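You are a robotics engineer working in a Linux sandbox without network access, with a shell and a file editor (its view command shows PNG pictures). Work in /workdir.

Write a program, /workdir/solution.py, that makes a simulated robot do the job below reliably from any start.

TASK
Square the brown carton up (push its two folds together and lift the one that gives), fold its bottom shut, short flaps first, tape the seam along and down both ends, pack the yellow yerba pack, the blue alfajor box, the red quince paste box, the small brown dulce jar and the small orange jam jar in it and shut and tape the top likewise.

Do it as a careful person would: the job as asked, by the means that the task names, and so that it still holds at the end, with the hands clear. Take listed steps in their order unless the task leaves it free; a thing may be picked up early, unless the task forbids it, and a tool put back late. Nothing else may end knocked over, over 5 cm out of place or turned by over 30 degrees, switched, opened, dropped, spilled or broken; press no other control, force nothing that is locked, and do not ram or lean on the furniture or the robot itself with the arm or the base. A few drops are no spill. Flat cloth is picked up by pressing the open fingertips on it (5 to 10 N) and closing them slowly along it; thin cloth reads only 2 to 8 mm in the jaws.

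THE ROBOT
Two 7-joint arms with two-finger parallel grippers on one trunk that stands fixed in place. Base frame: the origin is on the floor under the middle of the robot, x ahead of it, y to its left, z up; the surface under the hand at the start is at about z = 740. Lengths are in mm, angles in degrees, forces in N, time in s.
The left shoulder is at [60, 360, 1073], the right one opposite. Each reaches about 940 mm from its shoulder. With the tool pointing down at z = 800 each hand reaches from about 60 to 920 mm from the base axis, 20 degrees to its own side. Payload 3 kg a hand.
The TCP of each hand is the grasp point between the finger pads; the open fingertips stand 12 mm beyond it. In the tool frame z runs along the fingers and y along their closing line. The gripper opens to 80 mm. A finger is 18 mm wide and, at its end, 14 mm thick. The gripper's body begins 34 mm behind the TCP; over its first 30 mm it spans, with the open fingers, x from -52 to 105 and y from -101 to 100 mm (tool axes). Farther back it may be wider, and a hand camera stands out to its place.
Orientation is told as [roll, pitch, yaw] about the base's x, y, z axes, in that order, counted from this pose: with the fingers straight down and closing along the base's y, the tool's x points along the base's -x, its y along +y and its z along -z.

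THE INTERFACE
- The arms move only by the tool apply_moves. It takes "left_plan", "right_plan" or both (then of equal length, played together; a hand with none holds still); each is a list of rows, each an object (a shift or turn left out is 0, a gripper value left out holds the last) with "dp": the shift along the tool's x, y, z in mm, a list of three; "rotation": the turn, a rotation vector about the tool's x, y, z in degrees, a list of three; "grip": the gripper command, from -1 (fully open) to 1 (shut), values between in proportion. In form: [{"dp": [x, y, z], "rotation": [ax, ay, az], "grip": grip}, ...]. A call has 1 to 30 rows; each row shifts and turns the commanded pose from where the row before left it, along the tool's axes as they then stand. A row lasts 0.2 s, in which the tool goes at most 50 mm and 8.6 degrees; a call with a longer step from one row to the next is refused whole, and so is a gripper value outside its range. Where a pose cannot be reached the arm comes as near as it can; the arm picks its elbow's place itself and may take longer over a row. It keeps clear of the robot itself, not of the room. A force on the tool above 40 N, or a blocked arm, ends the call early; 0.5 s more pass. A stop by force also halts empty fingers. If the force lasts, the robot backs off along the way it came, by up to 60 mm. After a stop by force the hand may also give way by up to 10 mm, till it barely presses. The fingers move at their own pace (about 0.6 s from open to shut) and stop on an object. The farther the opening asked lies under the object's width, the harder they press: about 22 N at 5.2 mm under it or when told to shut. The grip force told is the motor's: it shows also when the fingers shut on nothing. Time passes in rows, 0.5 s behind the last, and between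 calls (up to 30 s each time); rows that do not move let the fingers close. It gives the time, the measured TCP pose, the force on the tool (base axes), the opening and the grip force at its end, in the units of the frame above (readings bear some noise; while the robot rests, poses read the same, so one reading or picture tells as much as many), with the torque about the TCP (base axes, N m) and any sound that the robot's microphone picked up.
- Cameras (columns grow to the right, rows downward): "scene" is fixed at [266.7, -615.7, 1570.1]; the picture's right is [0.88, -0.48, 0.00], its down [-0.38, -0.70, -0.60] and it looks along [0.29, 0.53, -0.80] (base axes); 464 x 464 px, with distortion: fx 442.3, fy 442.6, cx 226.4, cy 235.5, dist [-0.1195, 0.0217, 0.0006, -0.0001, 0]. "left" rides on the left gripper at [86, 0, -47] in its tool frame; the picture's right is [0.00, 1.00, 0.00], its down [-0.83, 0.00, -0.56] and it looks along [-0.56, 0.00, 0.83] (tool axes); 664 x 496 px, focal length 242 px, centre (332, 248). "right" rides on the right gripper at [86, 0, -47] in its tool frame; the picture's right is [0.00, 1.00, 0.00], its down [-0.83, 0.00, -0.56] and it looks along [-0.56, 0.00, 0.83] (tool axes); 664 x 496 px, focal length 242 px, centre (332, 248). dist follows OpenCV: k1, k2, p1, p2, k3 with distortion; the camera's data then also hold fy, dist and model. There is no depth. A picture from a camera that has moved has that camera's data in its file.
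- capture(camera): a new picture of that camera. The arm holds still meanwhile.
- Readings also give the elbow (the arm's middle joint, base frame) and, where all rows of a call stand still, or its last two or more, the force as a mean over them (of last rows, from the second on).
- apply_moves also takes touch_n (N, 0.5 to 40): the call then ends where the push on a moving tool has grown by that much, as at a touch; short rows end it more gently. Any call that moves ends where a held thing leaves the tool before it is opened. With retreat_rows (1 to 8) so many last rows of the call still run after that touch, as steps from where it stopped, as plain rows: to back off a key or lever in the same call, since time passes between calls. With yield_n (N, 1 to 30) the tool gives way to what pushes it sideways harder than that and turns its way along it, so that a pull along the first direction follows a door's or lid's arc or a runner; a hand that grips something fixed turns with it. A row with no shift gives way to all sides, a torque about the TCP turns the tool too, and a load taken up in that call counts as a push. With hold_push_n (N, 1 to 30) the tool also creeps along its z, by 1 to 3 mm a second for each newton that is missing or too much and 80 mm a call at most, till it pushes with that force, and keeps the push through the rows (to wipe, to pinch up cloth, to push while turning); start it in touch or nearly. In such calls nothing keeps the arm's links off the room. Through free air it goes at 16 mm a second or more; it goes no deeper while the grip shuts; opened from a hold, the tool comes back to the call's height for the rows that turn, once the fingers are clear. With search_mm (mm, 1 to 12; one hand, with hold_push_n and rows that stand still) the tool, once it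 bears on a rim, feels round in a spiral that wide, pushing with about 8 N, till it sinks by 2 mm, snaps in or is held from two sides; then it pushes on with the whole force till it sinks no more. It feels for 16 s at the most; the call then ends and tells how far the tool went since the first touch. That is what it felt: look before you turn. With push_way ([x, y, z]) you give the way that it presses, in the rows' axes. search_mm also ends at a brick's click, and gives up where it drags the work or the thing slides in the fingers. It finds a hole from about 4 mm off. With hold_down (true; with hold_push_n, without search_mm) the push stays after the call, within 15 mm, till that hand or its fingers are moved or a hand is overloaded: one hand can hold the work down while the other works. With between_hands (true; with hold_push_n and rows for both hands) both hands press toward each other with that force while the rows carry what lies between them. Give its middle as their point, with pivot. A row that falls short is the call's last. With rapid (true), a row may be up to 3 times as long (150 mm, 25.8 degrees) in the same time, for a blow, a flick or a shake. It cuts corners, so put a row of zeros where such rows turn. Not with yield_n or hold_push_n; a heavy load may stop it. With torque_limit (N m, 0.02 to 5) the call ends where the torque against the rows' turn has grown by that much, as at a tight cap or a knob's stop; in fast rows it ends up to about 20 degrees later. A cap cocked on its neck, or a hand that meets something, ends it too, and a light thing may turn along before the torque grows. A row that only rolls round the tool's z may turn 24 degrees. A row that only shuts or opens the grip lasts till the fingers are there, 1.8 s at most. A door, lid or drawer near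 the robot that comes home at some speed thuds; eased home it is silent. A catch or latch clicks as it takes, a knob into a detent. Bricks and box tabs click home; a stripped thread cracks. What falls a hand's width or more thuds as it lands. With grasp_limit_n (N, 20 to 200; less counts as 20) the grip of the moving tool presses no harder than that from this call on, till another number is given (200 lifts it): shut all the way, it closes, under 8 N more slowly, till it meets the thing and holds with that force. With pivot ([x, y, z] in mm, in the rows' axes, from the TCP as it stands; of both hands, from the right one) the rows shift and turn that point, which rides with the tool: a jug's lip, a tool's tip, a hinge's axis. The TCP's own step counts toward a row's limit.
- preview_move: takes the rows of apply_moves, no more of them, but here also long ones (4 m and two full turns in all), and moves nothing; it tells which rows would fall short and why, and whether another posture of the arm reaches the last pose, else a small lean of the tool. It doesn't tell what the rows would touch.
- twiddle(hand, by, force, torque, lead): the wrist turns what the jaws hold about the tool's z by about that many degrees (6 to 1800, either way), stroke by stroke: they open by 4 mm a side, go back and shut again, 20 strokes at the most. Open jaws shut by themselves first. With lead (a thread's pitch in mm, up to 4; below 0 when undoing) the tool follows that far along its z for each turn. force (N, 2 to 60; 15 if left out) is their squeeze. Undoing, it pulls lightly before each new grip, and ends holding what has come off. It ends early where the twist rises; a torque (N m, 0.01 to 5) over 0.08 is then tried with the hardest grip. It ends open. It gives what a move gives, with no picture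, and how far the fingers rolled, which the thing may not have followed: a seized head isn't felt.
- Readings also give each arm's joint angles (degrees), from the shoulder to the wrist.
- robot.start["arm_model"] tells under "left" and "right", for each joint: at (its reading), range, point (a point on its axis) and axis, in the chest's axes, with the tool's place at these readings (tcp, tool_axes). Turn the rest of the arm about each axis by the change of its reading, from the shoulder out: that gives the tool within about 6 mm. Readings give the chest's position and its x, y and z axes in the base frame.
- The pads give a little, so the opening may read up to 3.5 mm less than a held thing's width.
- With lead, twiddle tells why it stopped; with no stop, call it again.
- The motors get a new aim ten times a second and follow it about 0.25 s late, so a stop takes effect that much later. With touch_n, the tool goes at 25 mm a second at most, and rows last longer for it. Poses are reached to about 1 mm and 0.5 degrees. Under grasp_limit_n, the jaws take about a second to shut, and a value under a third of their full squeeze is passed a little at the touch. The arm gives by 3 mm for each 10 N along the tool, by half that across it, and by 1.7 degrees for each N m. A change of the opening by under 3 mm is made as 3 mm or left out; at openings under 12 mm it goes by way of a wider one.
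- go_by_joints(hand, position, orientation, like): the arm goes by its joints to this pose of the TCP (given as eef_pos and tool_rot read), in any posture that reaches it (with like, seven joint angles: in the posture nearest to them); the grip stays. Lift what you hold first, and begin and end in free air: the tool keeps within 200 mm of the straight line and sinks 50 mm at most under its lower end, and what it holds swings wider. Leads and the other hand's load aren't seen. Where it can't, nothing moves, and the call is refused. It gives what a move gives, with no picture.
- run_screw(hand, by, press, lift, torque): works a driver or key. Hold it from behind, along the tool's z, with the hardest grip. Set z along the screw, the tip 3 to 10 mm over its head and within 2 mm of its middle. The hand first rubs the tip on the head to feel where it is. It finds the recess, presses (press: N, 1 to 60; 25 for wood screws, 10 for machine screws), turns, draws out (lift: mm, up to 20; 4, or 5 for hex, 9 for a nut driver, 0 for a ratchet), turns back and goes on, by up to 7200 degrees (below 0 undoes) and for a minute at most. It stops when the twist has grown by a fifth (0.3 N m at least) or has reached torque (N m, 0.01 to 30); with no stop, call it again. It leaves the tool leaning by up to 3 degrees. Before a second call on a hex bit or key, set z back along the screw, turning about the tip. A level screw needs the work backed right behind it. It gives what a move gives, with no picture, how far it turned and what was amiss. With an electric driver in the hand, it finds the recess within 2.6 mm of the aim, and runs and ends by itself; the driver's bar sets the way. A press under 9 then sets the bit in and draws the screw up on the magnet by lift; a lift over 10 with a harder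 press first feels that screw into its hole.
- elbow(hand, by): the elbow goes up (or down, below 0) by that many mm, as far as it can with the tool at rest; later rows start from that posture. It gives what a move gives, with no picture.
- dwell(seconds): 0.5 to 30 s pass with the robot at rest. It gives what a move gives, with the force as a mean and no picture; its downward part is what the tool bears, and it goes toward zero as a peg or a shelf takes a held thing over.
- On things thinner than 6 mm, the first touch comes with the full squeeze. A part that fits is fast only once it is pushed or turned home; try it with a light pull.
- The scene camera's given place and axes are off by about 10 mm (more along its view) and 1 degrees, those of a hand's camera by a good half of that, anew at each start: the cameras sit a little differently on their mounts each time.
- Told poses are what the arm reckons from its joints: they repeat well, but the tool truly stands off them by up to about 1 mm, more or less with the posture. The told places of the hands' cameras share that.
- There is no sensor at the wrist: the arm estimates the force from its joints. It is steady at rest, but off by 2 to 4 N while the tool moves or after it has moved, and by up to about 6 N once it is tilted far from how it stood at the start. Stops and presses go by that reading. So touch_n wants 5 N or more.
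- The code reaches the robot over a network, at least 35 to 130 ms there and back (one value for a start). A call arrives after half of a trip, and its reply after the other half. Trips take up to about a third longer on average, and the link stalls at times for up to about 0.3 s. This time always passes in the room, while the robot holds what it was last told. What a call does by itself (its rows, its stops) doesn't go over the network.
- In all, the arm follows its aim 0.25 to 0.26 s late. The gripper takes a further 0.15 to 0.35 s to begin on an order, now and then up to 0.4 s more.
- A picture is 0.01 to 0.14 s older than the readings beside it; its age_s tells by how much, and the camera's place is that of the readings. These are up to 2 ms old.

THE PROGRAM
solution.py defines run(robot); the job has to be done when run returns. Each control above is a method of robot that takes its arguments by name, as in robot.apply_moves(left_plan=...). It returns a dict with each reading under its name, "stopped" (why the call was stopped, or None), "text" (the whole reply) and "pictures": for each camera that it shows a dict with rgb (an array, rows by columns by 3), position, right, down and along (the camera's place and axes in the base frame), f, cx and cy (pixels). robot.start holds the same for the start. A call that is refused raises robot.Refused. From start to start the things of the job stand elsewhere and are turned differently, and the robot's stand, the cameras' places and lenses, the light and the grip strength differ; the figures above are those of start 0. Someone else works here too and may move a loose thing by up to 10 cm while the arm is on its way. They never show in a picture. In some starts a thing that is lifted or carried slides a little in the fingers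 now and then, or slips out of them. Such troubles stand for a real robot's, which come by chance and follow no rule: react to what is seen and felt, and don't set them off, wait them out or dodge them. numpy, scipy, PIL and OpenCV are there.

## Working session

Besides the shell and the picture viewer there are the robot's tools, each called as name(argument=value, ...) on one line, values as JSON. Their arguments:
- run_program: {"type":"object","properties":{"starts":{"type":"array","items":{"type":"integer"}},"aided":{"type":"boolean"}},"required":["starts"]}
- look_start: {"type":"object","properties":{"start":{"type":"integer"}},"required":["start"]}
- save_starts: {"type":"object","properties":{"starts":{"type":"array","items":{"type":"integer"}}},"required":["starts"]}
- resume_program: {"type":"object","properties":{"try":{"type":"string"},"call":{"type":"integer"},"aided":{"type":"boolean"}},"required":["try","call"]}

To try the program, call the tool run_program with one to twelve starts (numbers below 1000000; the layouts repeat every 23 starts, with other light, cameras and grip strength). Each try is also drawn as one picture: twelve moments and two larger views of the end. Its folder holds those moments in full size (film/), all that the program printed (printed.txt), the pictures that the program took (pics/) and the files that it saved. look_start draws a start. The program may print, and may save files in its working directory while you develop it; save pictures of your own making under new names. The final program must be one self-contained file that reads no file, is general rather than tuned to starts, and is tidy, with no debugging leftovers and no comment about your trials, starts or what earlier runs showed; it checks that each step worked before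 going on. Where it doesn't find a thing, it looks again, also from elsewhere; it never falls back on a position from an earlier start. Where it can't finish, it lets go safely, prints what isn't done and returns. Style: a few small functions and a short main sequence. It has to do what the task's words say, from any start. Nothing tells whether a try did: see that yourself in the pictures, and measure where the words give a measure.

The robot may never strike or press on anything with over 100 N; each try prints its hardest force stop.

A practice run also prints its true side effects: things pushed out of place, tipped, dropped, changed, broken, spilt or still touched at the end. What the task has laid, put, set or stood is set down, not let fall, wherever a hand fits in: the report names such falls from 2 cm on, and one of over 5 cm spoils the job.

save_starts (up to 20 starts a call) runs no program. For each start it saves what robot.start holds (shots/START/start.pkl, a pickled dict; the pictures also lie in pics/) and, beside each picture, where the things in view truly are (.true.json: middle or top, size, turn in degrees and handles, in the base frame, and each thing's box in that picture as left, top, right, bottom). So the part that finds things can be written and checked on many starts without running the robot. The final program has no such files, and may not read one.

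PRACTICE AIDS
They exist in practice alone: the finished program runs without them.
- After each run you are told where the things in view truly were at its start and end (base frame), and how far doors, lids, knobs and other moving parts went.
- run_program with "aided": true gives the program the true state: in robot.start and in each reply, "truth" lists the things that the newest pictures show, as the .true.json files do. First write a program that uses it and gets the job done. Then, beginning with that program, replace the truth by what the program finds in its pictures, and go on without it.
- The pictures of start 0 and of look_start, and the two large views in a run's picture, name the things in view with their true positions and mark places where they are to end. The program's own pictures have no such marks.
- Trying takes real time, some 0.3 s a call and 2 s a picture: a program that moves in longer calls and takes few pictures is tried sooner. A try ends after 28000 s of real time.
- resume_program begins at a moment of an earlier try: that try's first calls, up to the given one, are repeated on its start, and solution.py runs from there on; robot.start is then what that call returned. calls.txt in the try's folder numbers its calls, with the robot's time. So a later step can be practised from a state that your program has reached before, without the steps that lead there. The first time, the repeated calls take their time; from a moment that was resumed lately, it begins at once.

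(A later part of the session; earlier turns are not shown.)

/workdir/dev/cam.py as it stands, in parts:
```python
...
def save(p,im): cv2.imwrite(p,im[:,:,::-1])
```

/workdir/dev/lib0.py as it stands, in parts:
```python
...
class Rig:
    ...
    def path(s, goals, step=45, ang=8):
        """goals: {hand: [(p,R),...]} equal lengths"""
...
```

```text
truly, at the start (base frame, mm): brown carton middle [560.0, -135.0, 742.0], turned -90.0 degrees; yellow yerba pack middle [735.0, 174.0, 775.0], turned 170.0 degrees; brown carton inside top [515.0, -135.0, 823.0], turned -90.0 degrees; blue alfajor box middle [718.0, 84.0, 771.0], turned 170.0 degrees; red quince paste box middle [759.0, 307.0, 767.0], turned 170.0 degrees; small brown dulce jar middle [799.0, 239.0, 779.0], turned 170.0 degrees; small orange jam jar middle [697.0, 257.0, 779.0], turned 170.0 degrees; brown carton back top flap middle [651.0, -295.0, 751.0], turned to 0.0 degrees (shut 90.0, open 0.0); brown carton back wall middle [560.0, -295.0, 751.0], turned to 178.0 degrees (shut 90.0, open 0.0); green parts tray middle [737.0, 187.0, 746.0], turned 170.0 degrees; brown carton back bottom flap middle [469.0, -295.0, 751.0], turned to 0.0 degrees (shut 90.0, open 0.0); brown carton front top flap middle [651.0, -135.0, 742.0], turned to 0.0 degrees (shut 90.0, open 0.0); carton leaflet middle [900.0, -205.0, 873.0], turned -90.0 degrees; red tape gun middle [579.0, -535.0, 769.0], turned 0.0 degrees; brown carton left top flap middle [647.0, -95.0, 748.0], turned to 0.0 degrees (shut 90.0, open 0.0); brown carton left wall middle [560.0, -95.0, 748.0], turned to 2.0 degrees (shut 90.0, open 0.0)
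truly, at the end (base frame, mm): brown carton middle [503.0, -92.0, 792.0], turned 33.0 degrees; brown carton left top flap middle [482.0, -201.0, 839.0], turned to 90.0 degrees (shut 90.0, open 0.0); brown carton right top flap middle [620.0, -115.0, 839.0], turned to 90.0 degrees (shut 90.0, open 0.0); brown carton back top flap middle [576.0, -191.0, 843.0], turned to 90.2 degrees (shut 90.0, open 0.0); brown carton front top flap middle [526.0, -126.0, 843.0], turned to 90.3 degrees (shut 90.0, open 0.0); brown carton left wall middle [449.0, -225.0, 792.0], turned to 87.6 degrees (shut 90.0, open 0.0); brown carton right wall middle [653.0, -92.0, 792.0], turned to 87.6 degrees (shut 90.0, open 0.0); brown carton back wall middle [598.0, -225.0, 792.0], turned to 92.4 degrees (shut 90.0, open 0.0); red tape gun middle [579.0, -536.0, 769.0], turned 0.0 degrees; green parts tray middle [737.0, 187.0, 746.0], turned 170.0 degrees; carton leaflet middle [900.0, -205.0, 873.0], turned -90.0 degrees
truly, parts that move: brown carton back top flap turns from 90 (shut) to 0 (open) degrees: 0 at the start, -66.5 to 90.2 on the way, 90.2 at the end; brown carton back wall turns from 90 (shut) to 0 (open) degrees: 178 at the start, 45.8 to 178 on the way, 92.4 at the end; brown carton back bottom flap turns from 90 (shut) to 0 (open) degrees: 0 at the start, 0 to 90.2 on the way, 90 at the end; brown carton front top flap turns from 90 (shut) to 0 (open) degrees: 0 at the start, -65.9 to 90.3 on the way, 90.3 at the end; brown carton left top flap turns from 90 (shut) to 0 (open) degrees: 0 at the start, 0 to 99.9 on the way, 90 at the end; brown carton left wall turns from 90 (shut) to 0 (open) degrees: 2 at the start, 2 to 134.2 on the way, 87.6 at the end; brown carton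 front bottom flap turns from 90 (shut) to 0 (open) degrees: 0 at the start, -0.2 to 90.3 on the way, 90 at the end; brown carton right wall turns from 90 (shut) to 0 (open) degrees: 2 at the start, 2 to 90.8 on the way, 87.6 at the end
The carton is packed and taped.

start 7028: the program ran to its end; ended at 1055 s after 610 calls; force stops 0; side effects: none; picture: runs/135_start7028/film.png
truly, at the start (base frame, mm): brown carton middle [645.0, -176.0, 742.0], turned -79.0 degrees; yellow yerba pack middle [752.0, 158.0, 775.0], turned -121.0 degrees; brown carton inside top [601.0, -185.0, 823.0], turned -79.0 degrees; blue alfajor box middle [831.0, 112.0, 771.0], turned -121.0 degrees; red quince paste box middle [636.0, 227.0, 767.0], turned -121.0 degrees; small brown dulce jar middle [714.0, 241.0, 779.0], turned -121.0 degrees; small orange jam jar middle [661.0, 152.0, 779.0], turned -121.0 degrees; brown carton back bottom flap middle [586.0, -351.0, 751.0], turned to 0.0 degrees (shut 90.0, open 0.0); green parts tray middle [741.0, 165.0, 746.0], turned -121.0 degrees; brown carton front bottom flap middle [555.0, -194.0, 742.0], turned to 0.0 degrees (shut 90.0, open 0.0); brown carton left bottom flap middle [551.0, -154.0, 748.0], turned to 0.0 degrees (shut 90.0, open 0.0); brown carton back wall middle [675.0, -333.0, 751.0], turned to 178.0 degrees (shut 90.0, open 0.0); brown carton left wall middle [637.0, -137.0, 748.0], turned to 2.0 degrees (shut 90.0, open 0.0); brown carton back top flap middle [765.0, -316.0, 751.0], turned to 0.0 degrees (shut 90.0, open 0.0); brown carton front top flap middle [734.0, -159.0, 742.0], turned to 0.0 degrees (shut 90.0, open 0.0); brown carton left top flap middle [723.0, -120.0, 748.0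], turned to 0.0 degrees (shut 90.0, open 0.0)
truly, at the end (base frame, mm): brown carton middle [539.0, -116.0, 792.0], turned 26.0 degrees; brown carton right top flap middle [651.0, -154.0, 839.0], turned to 89.8 degrees (shut 90.0, open 0.0); brown carton left top flap middle [504.0, -222.0, 839.0], turned to 89.8 degrees (shut 90.0, open 0.0); brown carton front top flap middle [557.0, -152.0, 843.0], turned to 90.1 degrees (shut 90.0, open 0.0); brown carton back top flap middle [599.0, -223.0, 843.0], turned to 90.1 degrees (shut 90.0, open 0.0); brown carton right wall middle [687.0, -134.0, 792.0], turned to 87.6 degrees (shut 90.0, open 0.0); brown carton left wall middle [468.0, -242.0, 792.0], turned to 87.6 degrees (shut 90.0, open 0.0); brown carton back wall middle [617.0, -260.0, 792.0], turned to 92.4 degrees (shut 90.0, open 0.0); green parts tray middle [741.0, 165.0, 746.0], turned -121.0 degrees; red tape gun middle [638.0, -626.0, 769.0], turned 0.0 degrees
truly, parts that move: brown carton back bottom flap turns from 90 (shut) to 0 (open) degrees: 0 at the start, 0 to 90.3 on the way, 90 at the end; brown carton front bottom flap turns from 90 (shut) to 0 (open) degrees: 0 at the start, 0 to 90.3 on the way, 90 at the end; brown carton left bottom flap turns from 90 (shut) to 0 (open) degrees: 0 at the start, 0 to 164.2 on the way, 89.7 at the end; brown carton back wall turns from 90 (shut) to 0 (open) degrees: 178 at the start, 45.7 to 178 on the way, 92.4 at the end; brown carton left wall turns from 90 (shut) to 0 (open) degrees: 2 at the start, 2 to 134.3 on the way, 87.6 at the end; brown carton back top flap turns from 90 (shut) to 0 (open) degrees: 0 at the start, -66.6 to 90.1 on the way, 90.1 at the end; brown carton front top flap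 turns from 90 (shut) to 0 (open) degrees: 0 at the start, -65.4 to 90.2 on the way, 90.1 at the end; brown carton left top flap turns from 90 (shut) to 0 (open) degrees: 0 at the start, 0 to 99.3 on the way, 89.8 at the end
The carton is packed and taped.

start 7029: the program ran to its end; ended at 1048 s after 647 calls; force stops 0; side effects: none; picture: runs/135_start7029/film.png
truly, at the start (base frame, mm): brown carton middle [587.0, -199.0, 742.0], turned -96.0 degrees; yellow yerba pack middle [553.0, 86.0, 775.0], turned -77.0 degrees; brown carton inside top [542.0, -195.0, 823.0], turned -96.0 degrees; blue alfajor box middle [643.0, 107.0, 771.0], turned -77.0 degrees; red quince paste box middle [421.0, 56.0, 767.0], turned -77.0 degrees; small brown dulce jar middle [468.0, 120.0, 779.0], turned -77.0 degrees; small orange jam jar middle [491.0, 19.0, 779.0], turned -77.0 degrees; brown carton back wall middle [570.0, -358.0, 751.0], turned to 178.0 degrees (shut 90.0, open 0.0); brown carton back top flap middle [661.0, -368.0, 751.0], turned to 0.0 degrees (shut 90.0, open 0.0); brown carton back bottom flap middle [479.0, -349.0, 751.0], turned to 0.0 degrees (shut 90.0, open 0.0); red tape gun middle [550.0, -625.0, 769.0], turned 19.0 degrees; green parts tray middle [540.0, 83.0, 746.0], turned -77.0 degrees; brown carton front top flap middle [677.0, -209.0, 742.0], turned to 0.0 degrees (shut 90.0, open 0.0); brown carton front bottom flap middle [496.0, -190.0, 742.0], turned to 0.0 degrees (shut 90.0, open 0.0); brown carton left wall middle [591.0, -159.0, 748.0], turned to 2.0 degrees (shut 90.0, open 0.0); brown carton left top flap middle [678.0, -168.0, 748.0], turned to 0.0 degrees (shut 90.0, open 0.0)
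truly, at the end (base frame, mm): brown carton middle [529.0, -139.0, 792.0], turned 28.0 degrees; brown carton left top flap middle [497.0, -246.0, 839.0], turned to 89.8 degrees (shut 90.0, open 0.0); brown carton right top flap middle [642.0, -173.0, 839.0], turned to 89.8 degrees (shut 90.0, open 0.0); brown carton back top flap middle [592.0, -244.0, 843.0], turned to 90.0 degrees (shut 90.0, open 0.0); brown carton front top flap middle [548.0, -175.0, 843.0], turned to 90.1 degrees (shut 90.0, open 0.0); brown carton left wall middle [462.0, -267.0, 792.0], turned to 87.6 degrees (shut 90.0, open 0.0); brown carton right wall middle [678.0, -152.0, 792.0], turned to 87.6 degrees (shut 90.0, open 0.0); brown carton back wall middle [611.0, -280.0, 792.0], turned to 92.4 degrees (shut 90.0, open 0.0); green parts tray middle [540.0, 83.0, 746.0], turned -77.0 degrees; red tape gun middle [554.0, -629.0, 769.0], turned 20.0 degrees; carton leaflet middle [874.0, -201.0, 873.0], turned -90.0 degrees
truly, parts that move: brown carton back wall turns from 90 (shut) to 0 (open) degrees: 178 at the start, 45.9 to 178 on the way, 92.4 at the end; brown carton back top flap turns from 90 (shut) to 0 (open) degrees: 0 at the start, -66.8 to 90 on the way, 90 at the end; brown carton back bottom flap turns from 90 (shut) to 0 (open) degrees: 0 at the start, 0 to 90.2 on the way, 90 at the end; brown carton front top flap turns from 90 (shut) to 0 (open) degrees: 0 at the start, -65.6 to 90.1 on the way, 90.1 at the end; brown carton front bottom flap turns from 90 (shut) to 0 (open) degrees: 0 at the start, 0 to 90.3 on the way, 90 at the end; brown carton left wall turns from 90 (shut) to 0 (open) degrees: 2 at the start, 2 to 134.1 on the way, 87.6 at the end; brown carton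 left top flap turns from 90 (shut) to 0 (open) degrees: 0 at the start, -0.5 to 99.7 on the way, 89.8 at the end; brown carton left bottom flap turns from 90 (shut) to 0 (open) degrees: 0 at the start, 0 to 164.5 on the way, 89.7 at the end
The carton is packed and taped.

start 7030: the program ran to its end; ended at 1067 s after 634 calls; force stops 0; side effects: none; picture: runs/135_start7030/film.png
truly, at the start (base frame, mm): brown carton middle [577.0, -167.0, 742.0], turned -92.0 degrees; yellow yerba pack middle [550.0, 122.0, 775.0], turned 83.0 degrees; brown carton inside top [532.0, -165.0, 823.0], turned -92.0 degrees; blue alfajor box middle [459.0, 133.0, 771.0], turned 83.0 degrees; red quince paste box middle [684.0, 106.0, 767.0], turned 83.0 degrees; small brown dulce jar middle [618.0, 61.0, 779.0], turned 83.0 degrees; small orange jam jar middle [631.0, 165.0, 779.0], turned 83.0 degrees; green parts tray middle [563.0, 120.0, 746.0], turned 83.0 degrees; brown carton left bottom flap middle [490.0, -124.0, 748.0], turned to 0.0 degrees (shut 90.0, open 0.0); brown carton front bottom flap middle [485.0, -164.0, 742.0], turned to 0.0 degrees (shut 90.0, open 0.0); brown carton left wall middle [578.0, -127.0, 748.0], turned to 2.0 degrees (shut 90.0, open 0.0); brown carton back bottom flap middle [481.0, -324.0, 751.0], turned to 0.0 degrees (shut 90.0, open 0.0); brown carton back wall middle [572.0, -327.0, 751.0], turned to 178.0 degrees (shut 90.0, open 0.0); brown carton left top flap middle [665.0, -129.0, 748.0], turned to 0.0 degrees (shut 90.0, open 0.0); brown carton front top flap middle [668.0, -169.0, 742.0], turned to 0.0 degrees (shut 90.0, open 0.0); brown carton back top flap middle [663.0, -329.0, 751.0], turned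 to 0.0 degrees (shut 90.0, open 0.0)
truly, at the end (base frame, mm): brown carton middle [499.0, -99.0, 792.0], turned 33.0 degrees; brown carton right top flap middle [616.0, -123.0, 839.0], turned to 89.8 degrees (shut 90.0, open 0.0); brown carton left top flap middle [478.0, -209.0, 839.0], turned to 89.8 degrees (shut 90.0, open 0.0); brown carton front top flap middle [522.0, -134.0, 843.0], turned to 90.1 degrees (shut 90.0, open 0.0); brown carton back top flap middle [572.0, -199.0, 843.0], turned to 90.1 degrees (shut 90.0, open 0.0); brown carton right wall middle [649.0, -100.0, 792.0], turned to 87.6 degrees (shut 90.0, open 0.0); brown carton left wall middle [445.0, -233.0, 792.0], turned to 87.6 degrees (shut 90.0, open 0.0); green parts tray middle [563.0, 120.0, 746.0], turned 83.0 degrees; brown carton back wall middle [594.0, -233.0, 792.0], turned to 92.4 degrees (shut 90.0, open 0.0); red tape gun middle [544.0, -605.0, 769.0], turned -16.0 degrees
truly, parts that move: brown carton left bottom flap turns from 90 (shut) to 0 (open) degrees: 0 at the start, 0 to 164.8 on the way, 89.7 at the end; brown carton front bottom flap turns from 90 (shut) to 0 (open) degrees: 0 at the start, -0.1 to 90.3 on the way, 90 at the end; brown carton left wall turns from 90 (shut) to 0 (open) degrees: 2 at the start, 2 to 134.2 on the way, 87.6 at the end; brown carton back bottom flap turns from 90 (shut) to 0 (open) degrees: 0 at the start, 0 to 90.2 on the way, 90 at the end; brown carton back wall turns from 90 (shut) to 0 (open) degrees: 178 at the start, 45.8 to 178 on the way, 92.4 at the end; brown carton left top flap turns from 90 (shut) to 0 (open) degrees: 0 at the start, 0 to 99.1 on the way, 89.8 at the end; brown carton front top flap turns from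 90 (shut) to 0 (open) degrees: 0 at the start, -65.2 to 90.1 on the way, 90.1 at the end; brown carton back top flap turns from 90 (shut) to 0 (open) degrees: 0 at the start, -66.1 to 90.1 on the way, 90.1 at the end
The carton is packed and taped.

start 7031: the program ran to its end; ended at 1220 s after 753 calls; force stops 0; side effects: none; picture: runs/135_start7031/film.png
truly, at the start (base frame, mm): brown carton middle [663.0, -274.0, 742.0], turned -64.0 degrees; yellow yerba pack middle [664.0, 43.0, 775.0], turned 180.0 degrees; brown carton inside top [623.0, -293.0, 823.0], turned -64.0 degrees; blue alfajor box middle [664.0, -49.0, 771.0], turned 180.0 degrees; red quince paste box middle [664.0, 178.0, 767.0], turned 180.0 degrees; small brown dulce jar middle [716.0, 118.0, 779.0], turned 180.0 degrees; small orange jam jar middle [612.0, 118.0, 779.0], turned 180.0 degrees; brown carton left bottom flap middle [567.0, -276.0, 748.0], turned to 0.0 degrees (shut 90.0, open 0.0); brown carton front bottom flap middle [581.0, -314.0, 742.0], turned to 0.0 degrees (shut 90.0, open 0.0); brown carton left wall middle [646.0, -238.0, 748.0], turned to 2.0 degrees (shut 90.0, open 0.0); brown carton back bottom flap middle [651.0, -457.0, 751.0], turned to 0.0 degrees (shut 90.0, open 0.0); brown carton left top flap middle [724.0, -199.0, 748.0], turned to 0.0 degrees (shut 90.0, open 0.0); green parts tray middle [664.0, 56.0, 746.0], turned 180.0 degrees; brown carton front top flap middle [745.0, -234.0, 742.0], turned to 0.0 degrees (shut 90.0, open 0.0); brown carton back wall middle [733.0, -417.0, 751.0], turned to 178.0 degrees (shut 90.0, open 0.0)
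truly, at the end (base frame, mm): brown carton middle [497.0, -169.0, 792.0], turned 29.0 degrees; brown carton left top flap middle [468.0, -276.0, 839.0], turned to 89.7 degrees (shut 90.0, open 0.0); brown carton right top flap middle [611.0, -201.0, 839.0], turned to 89.7 degrees (shut 90.0, open 0.0); brown carton front top flap middle [517.0, -204.0, 843.0], turned to 90.0 degrees (shut 90.0, open 0.0); brown carton back top flap middle [562.0, -273.0, 843.0], turned to 90.0 degrees (shut 90.0, open 0.0); brown carton left wall middle [433.0, -298.0, 792.0], turned to 87.6 degrees (shut 90.0, open 0.0); brown carton right wall middle [646.0, -180.0, 792.0], turned to 87.6 degrees (shut 90.0, open 0.0); brown carton back wall middle [582.0, -309.0, 792.0], turned to 92.4 degrees (shut 90.0, open 0.0); green parts tray middle [664.0, 56.0, 746.0], turned 180.0 degrees; red tape gun middle [673.0, -646.0, 769.0], turned 8.0 degrees
truly, parts that move: brown carton left bottom flap turns from 90 (shut) to 0 (open) degrees: 0 at the start, 0 to 165 on the way, 89.7 at the end; brown carton front bottom flap turns from 90 (shut) to 0 (open) degrees: 0 at the start, -0.2 to 90 on the way, 90 at the end; brown carton left wall turns from 90 (shut) to 0 (open) degrees: 2 at the start, 2 to 134.1 on the way, 87.6 at the end; brown carton back bottom flap turns from 90 (shut) to 0 (open) degrees: 0 at the start, 0 to 90 on the way, 90 at the end; brown carton left top flap turns from 90 (shut) to 0 (open) degrees: 0 at the start, -0.5 to 100.1 on the way, 89.7 at the end; brown carton front top flap turns from 90 (shut) to 0 (open) degrees: 0 at the start, -65.4 to 90.1 on the way, 90 at the end; brown carton back wall turns from 90 (shut) to 0 (open) degrees: 178 at the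 start, 45.9 to 178 on the way, 92.4 at the end; brown carton back top flap turns from 90 (shut) to 0 (open) degrees: 0 at the start, -67 to 90 on the way, 90 at the end
Trying to pack the alfajor box: stopped in row 7 (left hand): the held thing left the tool; the commanded pose is now the measured one.
The carton is packed and taped.

start 7032: the program ran to its end; ended at 1194 s after 762 calls; force stops 0; side effects: none; picture: runs/135_start7032/film.png
truly, at the start (base frame, mm): brown carton middle [474.0, -175.0, 742.0], turned -94.0 degrees; yellow yerba pack middle [486.0, 148.0, 775.0], turned 109.0 degrees; brown carton inside top [429.0, -172.0, 823.0], turned -94.0 degrees; blue alfajor box middle [399.0, 118.0, 771.0], turned 109.0 degrees; red quince paste box middle [614.0, 192.0, 767.0], turned 109.0 degrees; small brown dulce jar middle [574.0, 123.0, 779.0], turned 109.0 degrees; small orange jam jar middle [540.0, 222.0, 779.0], turned 109.0 degrees; carton leaflet middle [724.0, -236.0, 873.0], turned -89.0 degrees; brown carton front top flap middle [565.0, -181.0, 742.0], turned to 0.0 degrees (shut 90.0, open 0.0); brown carton left wall middle [477.0, -135.0, 748.0], turned to 2.0 degrees (shut 90.0, open 0.0); brown carton back wall middle [464.0, -335.0, 751.0], turned to 178.0 degrees (shut 90.0, open 0.0); brown carton left top flap middle [564.0, -141.0, 748.0], turned to 0.0 degrees (shut 90.0, open 0.0); brown carton back top flap middle [555.0, -340.0, 751.0], turned to 0.0 degrees (shut 90.0, open 0.0); brown carton front bottom flap middle [383.0, -169.0, 742.0], turned to 0.0 degrees (shut 90.0, open 0.0); brown carton right wall middle [461.0, -375.0, 745.0], turned to 2.0 degrees (shut 90.0, open 0.0);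 brown carton left bottom flap middle [389.0, -129.0, 748.0], turned to 0.0 degrees (shut 90.0, open 0.0)
truly, at the end (base frame, mm): brown carton middle [388.0, -94.0, 792.0], turned 49.0 degrees; brown carton right top flap middle [506.0, -84.0, 839.0], turned to 90.0 degrees (shut 90.0, open 0.0); brown carton left top flap middle [398.0, -205.0, 839.0], turned to 90.0 degrees (shut 90.0, open 0.0); brown carton right wall middle [532.0, -52.0, 792.0], turned to 87.6 degrees (shut 90.0, open 0.0); brown carton left wall middle [373.0, -237.0, 792.0], turned to 87.6 degrees (shut 90.0, open 0.0); brown carton back top flap middle [486.0, -169.0, 843.0], turned to 90.2 degrees (shut 90.0, open 0.0); brown carton front top flap middle [419.0, -120.0, 843.0], turned to 90.3 degrees (shut 90.0, open 0.0); green parts tray middle [499.0, 152.0, 746.0], turned 109.0 degrees; brown carton back wall middle [516.0, -195.0, 792.0], turned to 92.4 degrees (shut 90.0, open 0.0); red tape gun middle [406.0, -553.0, 769.0], turned -16.0 degrees; carton leaflet middle [724.0, -236.0, 873.0], turned -89.0 degrees
truly, parts that move: brown carton front top flap turns from 90 (shut) to 0 (open) degrees: 0 at the start, -66.3 to 90.3 on the way, 90.3 at the end; brown carton left wall turns from 90 (shut) to 0 (open) degrees: 2 at the start, 2 to 134.3 on the way, 87.6 at the end; brown carton back wall turns from 90 (shut) to 0 (open) degrees: 178 at the start, 45.7 to 178 on the way, 92.4 at the end; brown carton left top flap turns from 90 (shut) to 0 (open) degrees: 0 at the start, -0.7 to 100.1 on the way, 90 at the end; brown carton back top flap turns from 90 (shut) to 0 (open) degrees: 0 at the start, -66.6 to 90.2 on the way, 90.2 at the end; brown carton front bottom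 flap turns from 90 (shut) to 0 (open) degrees: 0 at the start, -0.1 to 90.3 on the way, 90 at the end; brown carton right wall turns from 90 (shut) to 0 (open) degrees: 2 at the start, 2 to 134.3 on the way, 87.6 at the end; brown carton left bottom flap turns from 90 (shut) to 0 (open) degrees: 0 at the start, 0 to 165.8 on the way, 89.7 at the end
Trying to tape the bottom: stopped in row 7 (right hand): the held thing left the tool; the commanded pose is now the measured one.
The carton is packed and taped.

start 7033: the program ran to its end; ended at 1290 s after 818 calls; force stops 0; side effects: none; picture: runs/135_start7033/film.png
truly, at the start (base frame, mm): yellow yerba pack middle [733.0, 24.0, 775.0], turned 90.0 degrees; brown carton inside top [519.0, -252.0, 823.0], turned -81.0 degrees; blue alfajor box middle [641.0, 24.0, 771.0], turned 90.0 degrees; red quince paste box middle [868.0, 23.0, 767.0], turned 90.0 degrees; small brown dulce jar middle [808.0, -28.0, 779.0], turned 90.0 degrees; small orange jam jar middle [808.0, 76.0, 779.0], turned 90.0 degrees; alfajor middle [470.0, 778.0, 889.0], turned 0.0 degrees; dessert plate middle [440.0, 778.0, 875.0], turned 0.0 degrees; brown carton back bottom flap middle [498.0, -417.0, 751.0], turned to 0.0 degrees (shut 90.0, open 0.0); brown carton front bottom flap middle [473.0, -259.0, 742.0], turned to 0.0 degrees (shut 90.0, open 0.0); brown carton back wall middle [588.0, -403.0, 751.0], turned to 178.0 degrees (shut 90.0, open 0.0); brown carton left bottom flap middle [471.0, -219.0, 748.0], turned to 0.0 degrees (shut 90.0, open 0.0); brown carton left wall middle [557.0, -205.0, 748.0], turned to 2.0 degrees (shut 90.0, open 0.0); brown carton back top flap middle [678.0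, -389.0, 751.0], turned to 0.0 degrees (shut 90.0, open 0.0); brown carton front top flap middle [654.0, -231.0, 742.0], turned to 0.0 degrees (shut 90.0, open 0.0); brown carton left top flap middle [644.0, -192.0, 748.0], turned to 0.0 degrees (shut 90.0, open 0.0)
truly, at the end (base frame, mm): brown carton middle [492.0, -178.0, 792.0], turned 27.0 degrees; red tape gun middle [575.0, -721.0, 769.0], turned 0.0 degrees; brown carton back wall middle [573.0, -320.0, 792.0], turned to 92.4 degrees (shut 90.0, open 0.0); brown carton front top flap middle [511.0, -214.0, 843.0], turned to 90.0 degrees (shut 90.0, open 0.0)
truly, parts that move: brown carton back bottom flap turns from 90 (shut) to 0 (open) degrees: 0 at the start, 0 to 90.3 on the way, 90 at the end; brown carton front bottom flap turns from 90 (shut) to 0 (open) degrees: 0 at the start, -0.1 to 90.3 on the way, 90 at the end; brown carton back wall turns from 90 (shut) to 0 (open) degrees: 178 at the start, 45.9 to 178 on the way, 92.4 at the end; brown carton left bottom flap turns from 90 (shut) to 0 (open) degrees: 0 at the start, 0 to 165.1 on the way, 89.7 at the end; brown carton left wall turns from 90 (shut) to 0 (open) degrees: 2 at the start, 2 to 134.1 on the way, 87.6 at the end; brown carton back top flap turns from 90 (shut) to 0 (open) degrees: 0 at the start, -65.9 to 90 on the way, 90 at the end; brown carton front top flap turns from 90 (shut) to 0 (open) degrees: 0 at the start, -64.6 to 90 on the way, 90 at the end; brown carton left top flap turns from 90 (shut) to 0 (open) degrees: 0 at the start, -1.5 to 100.5 on the way, 89.7 at the end
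Trying to tape the bottom: stopped in row 7 (right hand): the held thing left the tool; the commanded pose is now the measured one.
Trying to tape the top: stopped in row 23 (right hand): the held thing left the tool; the commanded pose is now the measured one.
The carton is packed and taped.

start 7034: the program ran to its end; ended at 1261 s after 782 calls; force stops 0; side effects: none; picture: runs/135_start7034/film.png
truly, at the start (base frame, mm): brown carton middle [651.0, -203.0, 742.0], turned -90.0 degrees; yellow yerba pack middle [669.0, 169.0, 775.0], turned 13.0 degrees; brown carton inside top [606.0, -203.0, 823.0], turned -90.0 degrees; blue alfajor box middle [648.0, 258.0, 771.0], turned 13.0 degrees; red quince paste box middle [700.0, 37.0, 767.0], turned 13.0 degrees; small brown dulce jar middle [636.0, 83.0, 779.0], turned 13.0 degrees; small orange jam jar middle [737.0, 108.0, 779.0], turned 13.0 degrees; green parts tray middle [672.0, 156.0, 746.0], turned 13.0 degrees; brown carton back bottom flap middle [561.0, -363.0, 751.0], turned to 0.0 degrees (shut 90.0, open 0.0); brown carton back wall middle [652.0, -363.0, 751.0], turned to 178.0 degrees (shut 90.0, open 0.0); brown carton front bottom flap middle [560.0, -204.0, 742.0], turned to 0.0 degrees (shut 90.0, open 0.0); brown carton left bottom flap middle [563.0, -163.0, 748.0], turned to 0.0 degrees (shut 90.0, open 0.0); brown carton back top flap middle [744.0, -362.0, 751.0], turned to 0.0 degrees (shut 90.0, open 0.0); brown carton left wall middle [651.0, -163.0, 748.0], turned to 2.0 degrees (shut 90.0, open 0.0); brown carton front top flap middle [742.0, -202.0, 742.0], turned to 0.0 degrees (shut 90.0, open 0.0); brown carton left top flap middle [738.0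, -162.0, 748.0], turned to 0.0 degrees (shut 90.0, open 0.0)
truly, at the end (base frame, mm): brown carton middle [511.0, -111.0, 792.0], turned 30.0 degrees; brown carton right top flap middle [626.0, -141.0, 839.0], turned to 89.7 degrees (shut 90.0, open 0.0); brown carton left top flap middle [484.0, -220.0, 839.0], turned to 89.7 degrees (shut 90.0, open 0.0); brown carton front top flap middle [532.0, -147.0, 843.0], turned to 90.0 degrees (shut 90.0, open 0.0); brown carton back top flap middle [579.0, -214.0, 843.0], turned to 90.0 degrees (shut 90.0, open 0.0); brown carton left wall middle [450.0, -242.0, 792.0], turned to 87.6 degrees (shut 90.0, open 0.0); brown carton right wall middle [661.0, -119.0, 792.0], turned to 87.6 degrees (shut 90.0, open 0.0); brown carton back wall middle [599.0, -249.0, 792.0], turned to 92.4 degrees (shut 90.0, open 0.0); green parts tray middle [672.0, 156.0, 746.0], turned 13.0 degrees; red tape gun middle [629.0, -589.0, 769.0], turned 1.0 degrees
truly, parts that move: brown carton back bottom flap turns from 90 (shut) to 0 (open) degrees: 0 at the start, 0 to 90.2 on the way, 90 at the end; brown carton back wall turns from 90 (shut) to 0 (open) degrees: 178 at the start, 45.6 to 178 on the way, 92.4 at the end; brown carton front bottom flap turns from 90 (shut) to 0 (open) degrees: 0 at the start, 0 to 90.3 on the way, 90 at the end; brown carton left bottom flap turns from 90 (shut) to 0 (open) degrees: 0 at the start, 0 to 164.4 on the way, 89.7 at the end; brown carton back top flap turns from 90 (shut) to 0 (open) degrees: 0 at the start, -66.4 to 90 on the way, 90 at the end; brown carton left wall turns from 90 (shut) to 0 (open) degrees: 2 at the start, 2 to 134.4 on the way, 87.6 at the end; brown carton front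 top flap turns from 90 (shut) to 0 (open) degrees: 0 at the start, -65 to 90 on the way, 90 at the end; brown carton left top flap turns from 90 (shut) to 0 (open) degrees: 0 at the start, 0 to 99.7 on the way, 89.7 at the end
Trying to tape the bottom: stopped in row 7 (right hand): the held thing left the tool; the commanded pose is now the measured one.
Trying to pack the dulce jar: stopped in row 5 (left hand): the held thing left the tool; the commanded pose is now the measured one.
The carton is packed and taped.

start 7035: the program ran to its end; ended at 1079 s after 637 calls; force stops 0; side effects: none; picture: runs/135_start7035/film.png
truly, at the start (base frame, mm): brown carton middle [617.0, -158.0, 742.0], turned -88.0 degrees; yellow yerba pack middle [669.0, 172.0, 775.0], turned 56.0 degrees; brown carton inside top [572.0, -160.0, 823.0], turned -88.0 degrees; blue alfajor box middle [592.0, 224.0, 771.0], turned 56.0 degrees; red quince paste box middle [780.0, 97.0, 767.0], turned 56.0 degrees; small brown dulce jar middle [702.0, 87.0, 779.0], turned 56.0 degrees; small orange jam jar middle [760.0, 173.0, 779.0], turned 56.0 degrees; brown carton back wall middle [623.0, -318.0, 751.0], turned to 178.0 degrees (shut 90.0, open 0.0); brown carton back bottom flap middle [532.0, -322.0, 751.0], turned to 0.0 degrees (shut 90.0, open 0.0); brown carton back top flap middle [715.0, -314.0, 751.0], turned to 0.0 degrees (shut 90.0, open 0.0); red tape gun middle [604.0, -537.0, 769.0], turned 13.0 degrees; green parts tray middle [679.0, 165.0, 746.0], turned 56.0 degrees; brown carton front bottom flap middle [525.0, -162.0, 742.0], turned to 0.0 degrees (shut 90.0, open 0.0); brown carton left wall middle [615.0, -118.0, 748.0],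 turned to 2.0 degrees (shut 90.0, open 0.0); brown carton front top flap middle [708.0, -154.0, 742.0], turned to 0.0 degrees (shut 90.0, open 0.0); brown carton left bottom flap middle [527.0, -122.0, 748.0], turned to 0.0 degrees (shut 90.0, open 0.0)
truly, at the end (base frame, mm): brown carton middle [478.0, -74.0, 792.0], turned 37.0 degrees; brown carton right top flap middle [596.0, -90.0, 839.0], turned to 89.9 degrees (shut 90.0, open 0.0); brown carton left top flap middle [464.0, -185.0, 839.0], turned to 89.9 degrees (shut 90.0, open 0.0); brown carton right wall middle [627.0, -65.0, 792.0], turned to 87.6 degrees (shut 90.0, open 0.0); brown carton left wall middle [433.0, -211.0, 792.0], turned to 87.6 degrees (shut 90.0, open 0.0); brown carton front top flap middle [502.0, -107.0, 843.0], turned to 90.2 degrees (shut 90.0, open 0.0); brown carton back top flap middle [557.0, -169.0, 843.0], turned to 90.1 degrees (shut 90.0, open 0.0); brown carton back wall middle [582.0, -201.0, 792.0], turned to 92.4 degrees (shut 90.0, open 0.0); green parts tray middle [679.0, 165.0, 746.0], turned 56.0 degrees; red tape gun middle [613.0, -533.0, 769.0], turned 14.0 degrees
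truly, parts that move: brown carton back wall turns from 90 (shut) to 0 (open) degrees: 178 at the start, 45.8 to 178 on the way, 92.4 at the end; brown carton back bottom flap turns from 90 (shut) to 0 (open) degrees: 0 at the start, 0 to 90.2 on the way, 90 at the end; brown carton back top flap turns from 90 (shut) to 0 (open) degrees: 0 at the start, -66.3 to 90.1 on the way, 90.1 at the end; brown carton front bottom flap turns from 90 (shut) to 0 (open) degrees: 0 at the start, -0.1 to 90.3 on the way, 90 at the end; brown carton left wall turns from 90 (shut) to 0 (open) degrees: 2 at the start, 2 to 134.2 on the way, 87.6 at the end; brown carton front top flap turns from 90 (shut) to 0 (open) degrees: 0 at the start, -66.1 to 90.2 on the way, 90.2 at the end; brown carton left bottom flap turns from 90 (shut) to 0 (open) degrees: 0 at the start, 0 to 164.8 on the way, 89.7 at the end; brown carton left top flap turns from 90 (shut) to 0 (open) degrees: 0 at the start, 0 to 99.4 on the way, 89.9 at the end
The carton is packed and taped.
```

```bash
cd /workdir/dev; md5sum /workdir/solution.py solution_134.py /workdir/runs/135_start7033/solution.py; python3 vf.py /tmp/v2.png '135_*'; cat /workdir/runs/13[45]_*/printed.txt | cut -c1-75 | sed 's/stopped in row [0-9]*//' | sort | uniq -c
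```

```text
56b4c9d9e9cf4c03f935e203eaaa7c3e  /workdir/solution.py
56b4c9d9e9cf4c03f935e203eaaa7c3e  solution_134.py
56b4c9d9e9cf4c03f935e203eaaa7c3e  /workdir/runs/135_start7033/solution.py
     24 The carton is packed and taped.
      1 Trying to pack the alfajor box:  (left hand): the force on
      1 Trying to pack the alfajor box:  (left hand): the held thin
      1 Trying to pack the dulce jar:  (left hand): the held thing 
      1 Trying to square the carton:  (left hand): the force on the
      2 Trying to tape the bottom:  (right hand): the held thing l
      6 Trying to tape the bottom:  (right hand): the held thing le
      1 Trying to tape the top:  (right hand): the held thing left
      1 Trying to tape the top:  (right hand): the held thing left 
```

View /tmp/v2.png

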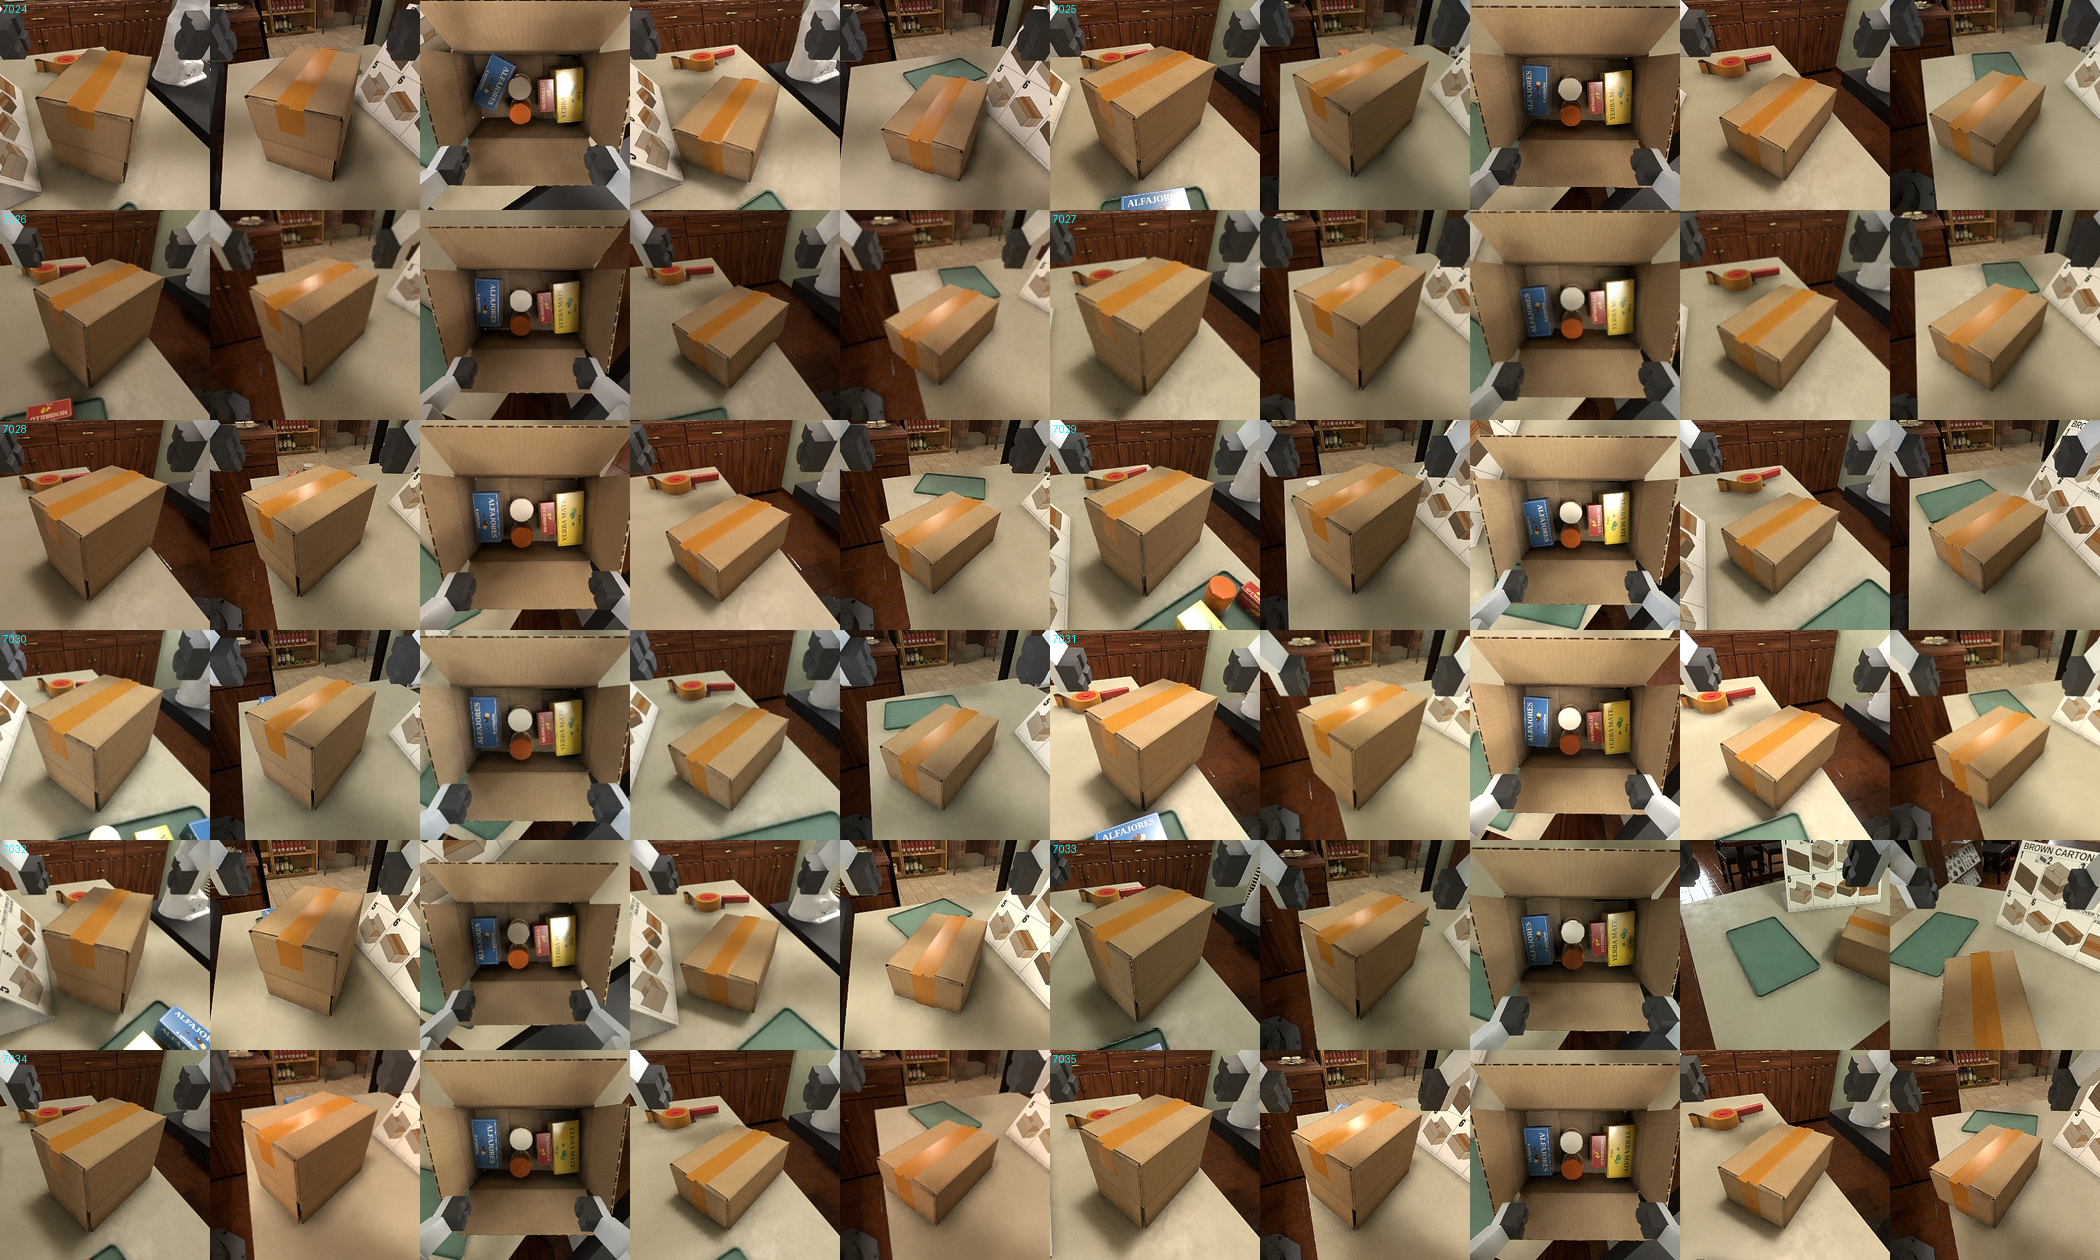

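View /workdir/runs/135_start7033/film.png

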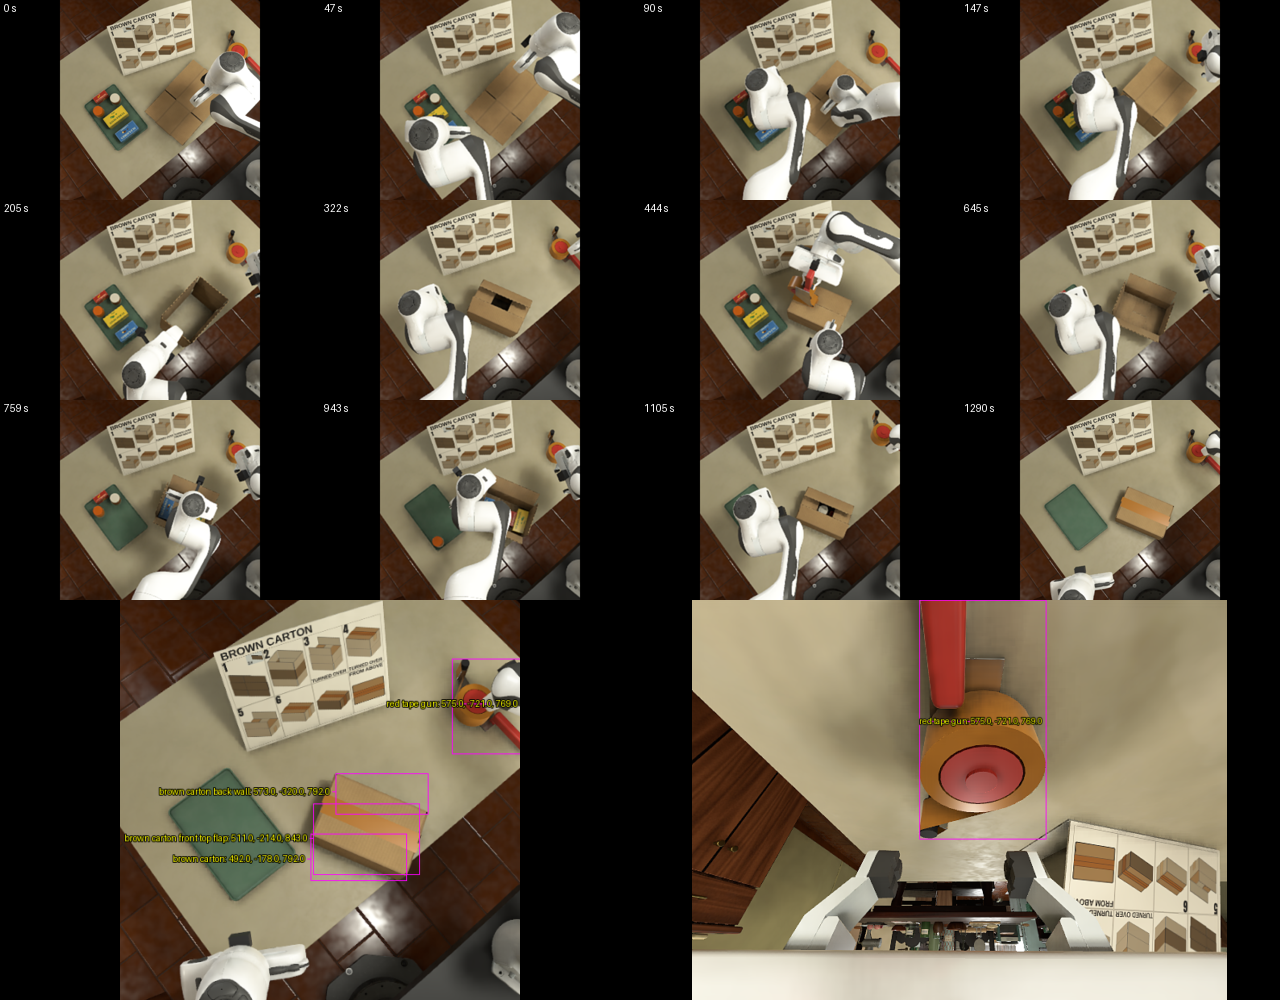

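```bash
cd /workdir/dev; python3 - <<'EOF'
import glob,os
from PIL import Image,ImageDraw
F=sorted([f for f in glob.glob('/workdir/runs/135_start7033/pics/*.png') if 'scene' not in f],key=os.path.getmtime)
F=sorted(F,key=lambda f:int(os.path.basename(f).split('_')[0]))[-20:]
W=Image.new('RGB',(5*400,4*300))
for k,f in enumerate(F):
    im=Image.open(f).convert('RGB').crop((100,75,564,423)).resize((400,300),Image.LANCZOS).rotate(180); ImageDraw.Draw(im).text((3,3),os.path.basename(f),fill='cyan'); W.paste(im,(k%5*400,k//5*300))
W.save('/tmp/m.png')
EOF
```

```text
(no output)
```

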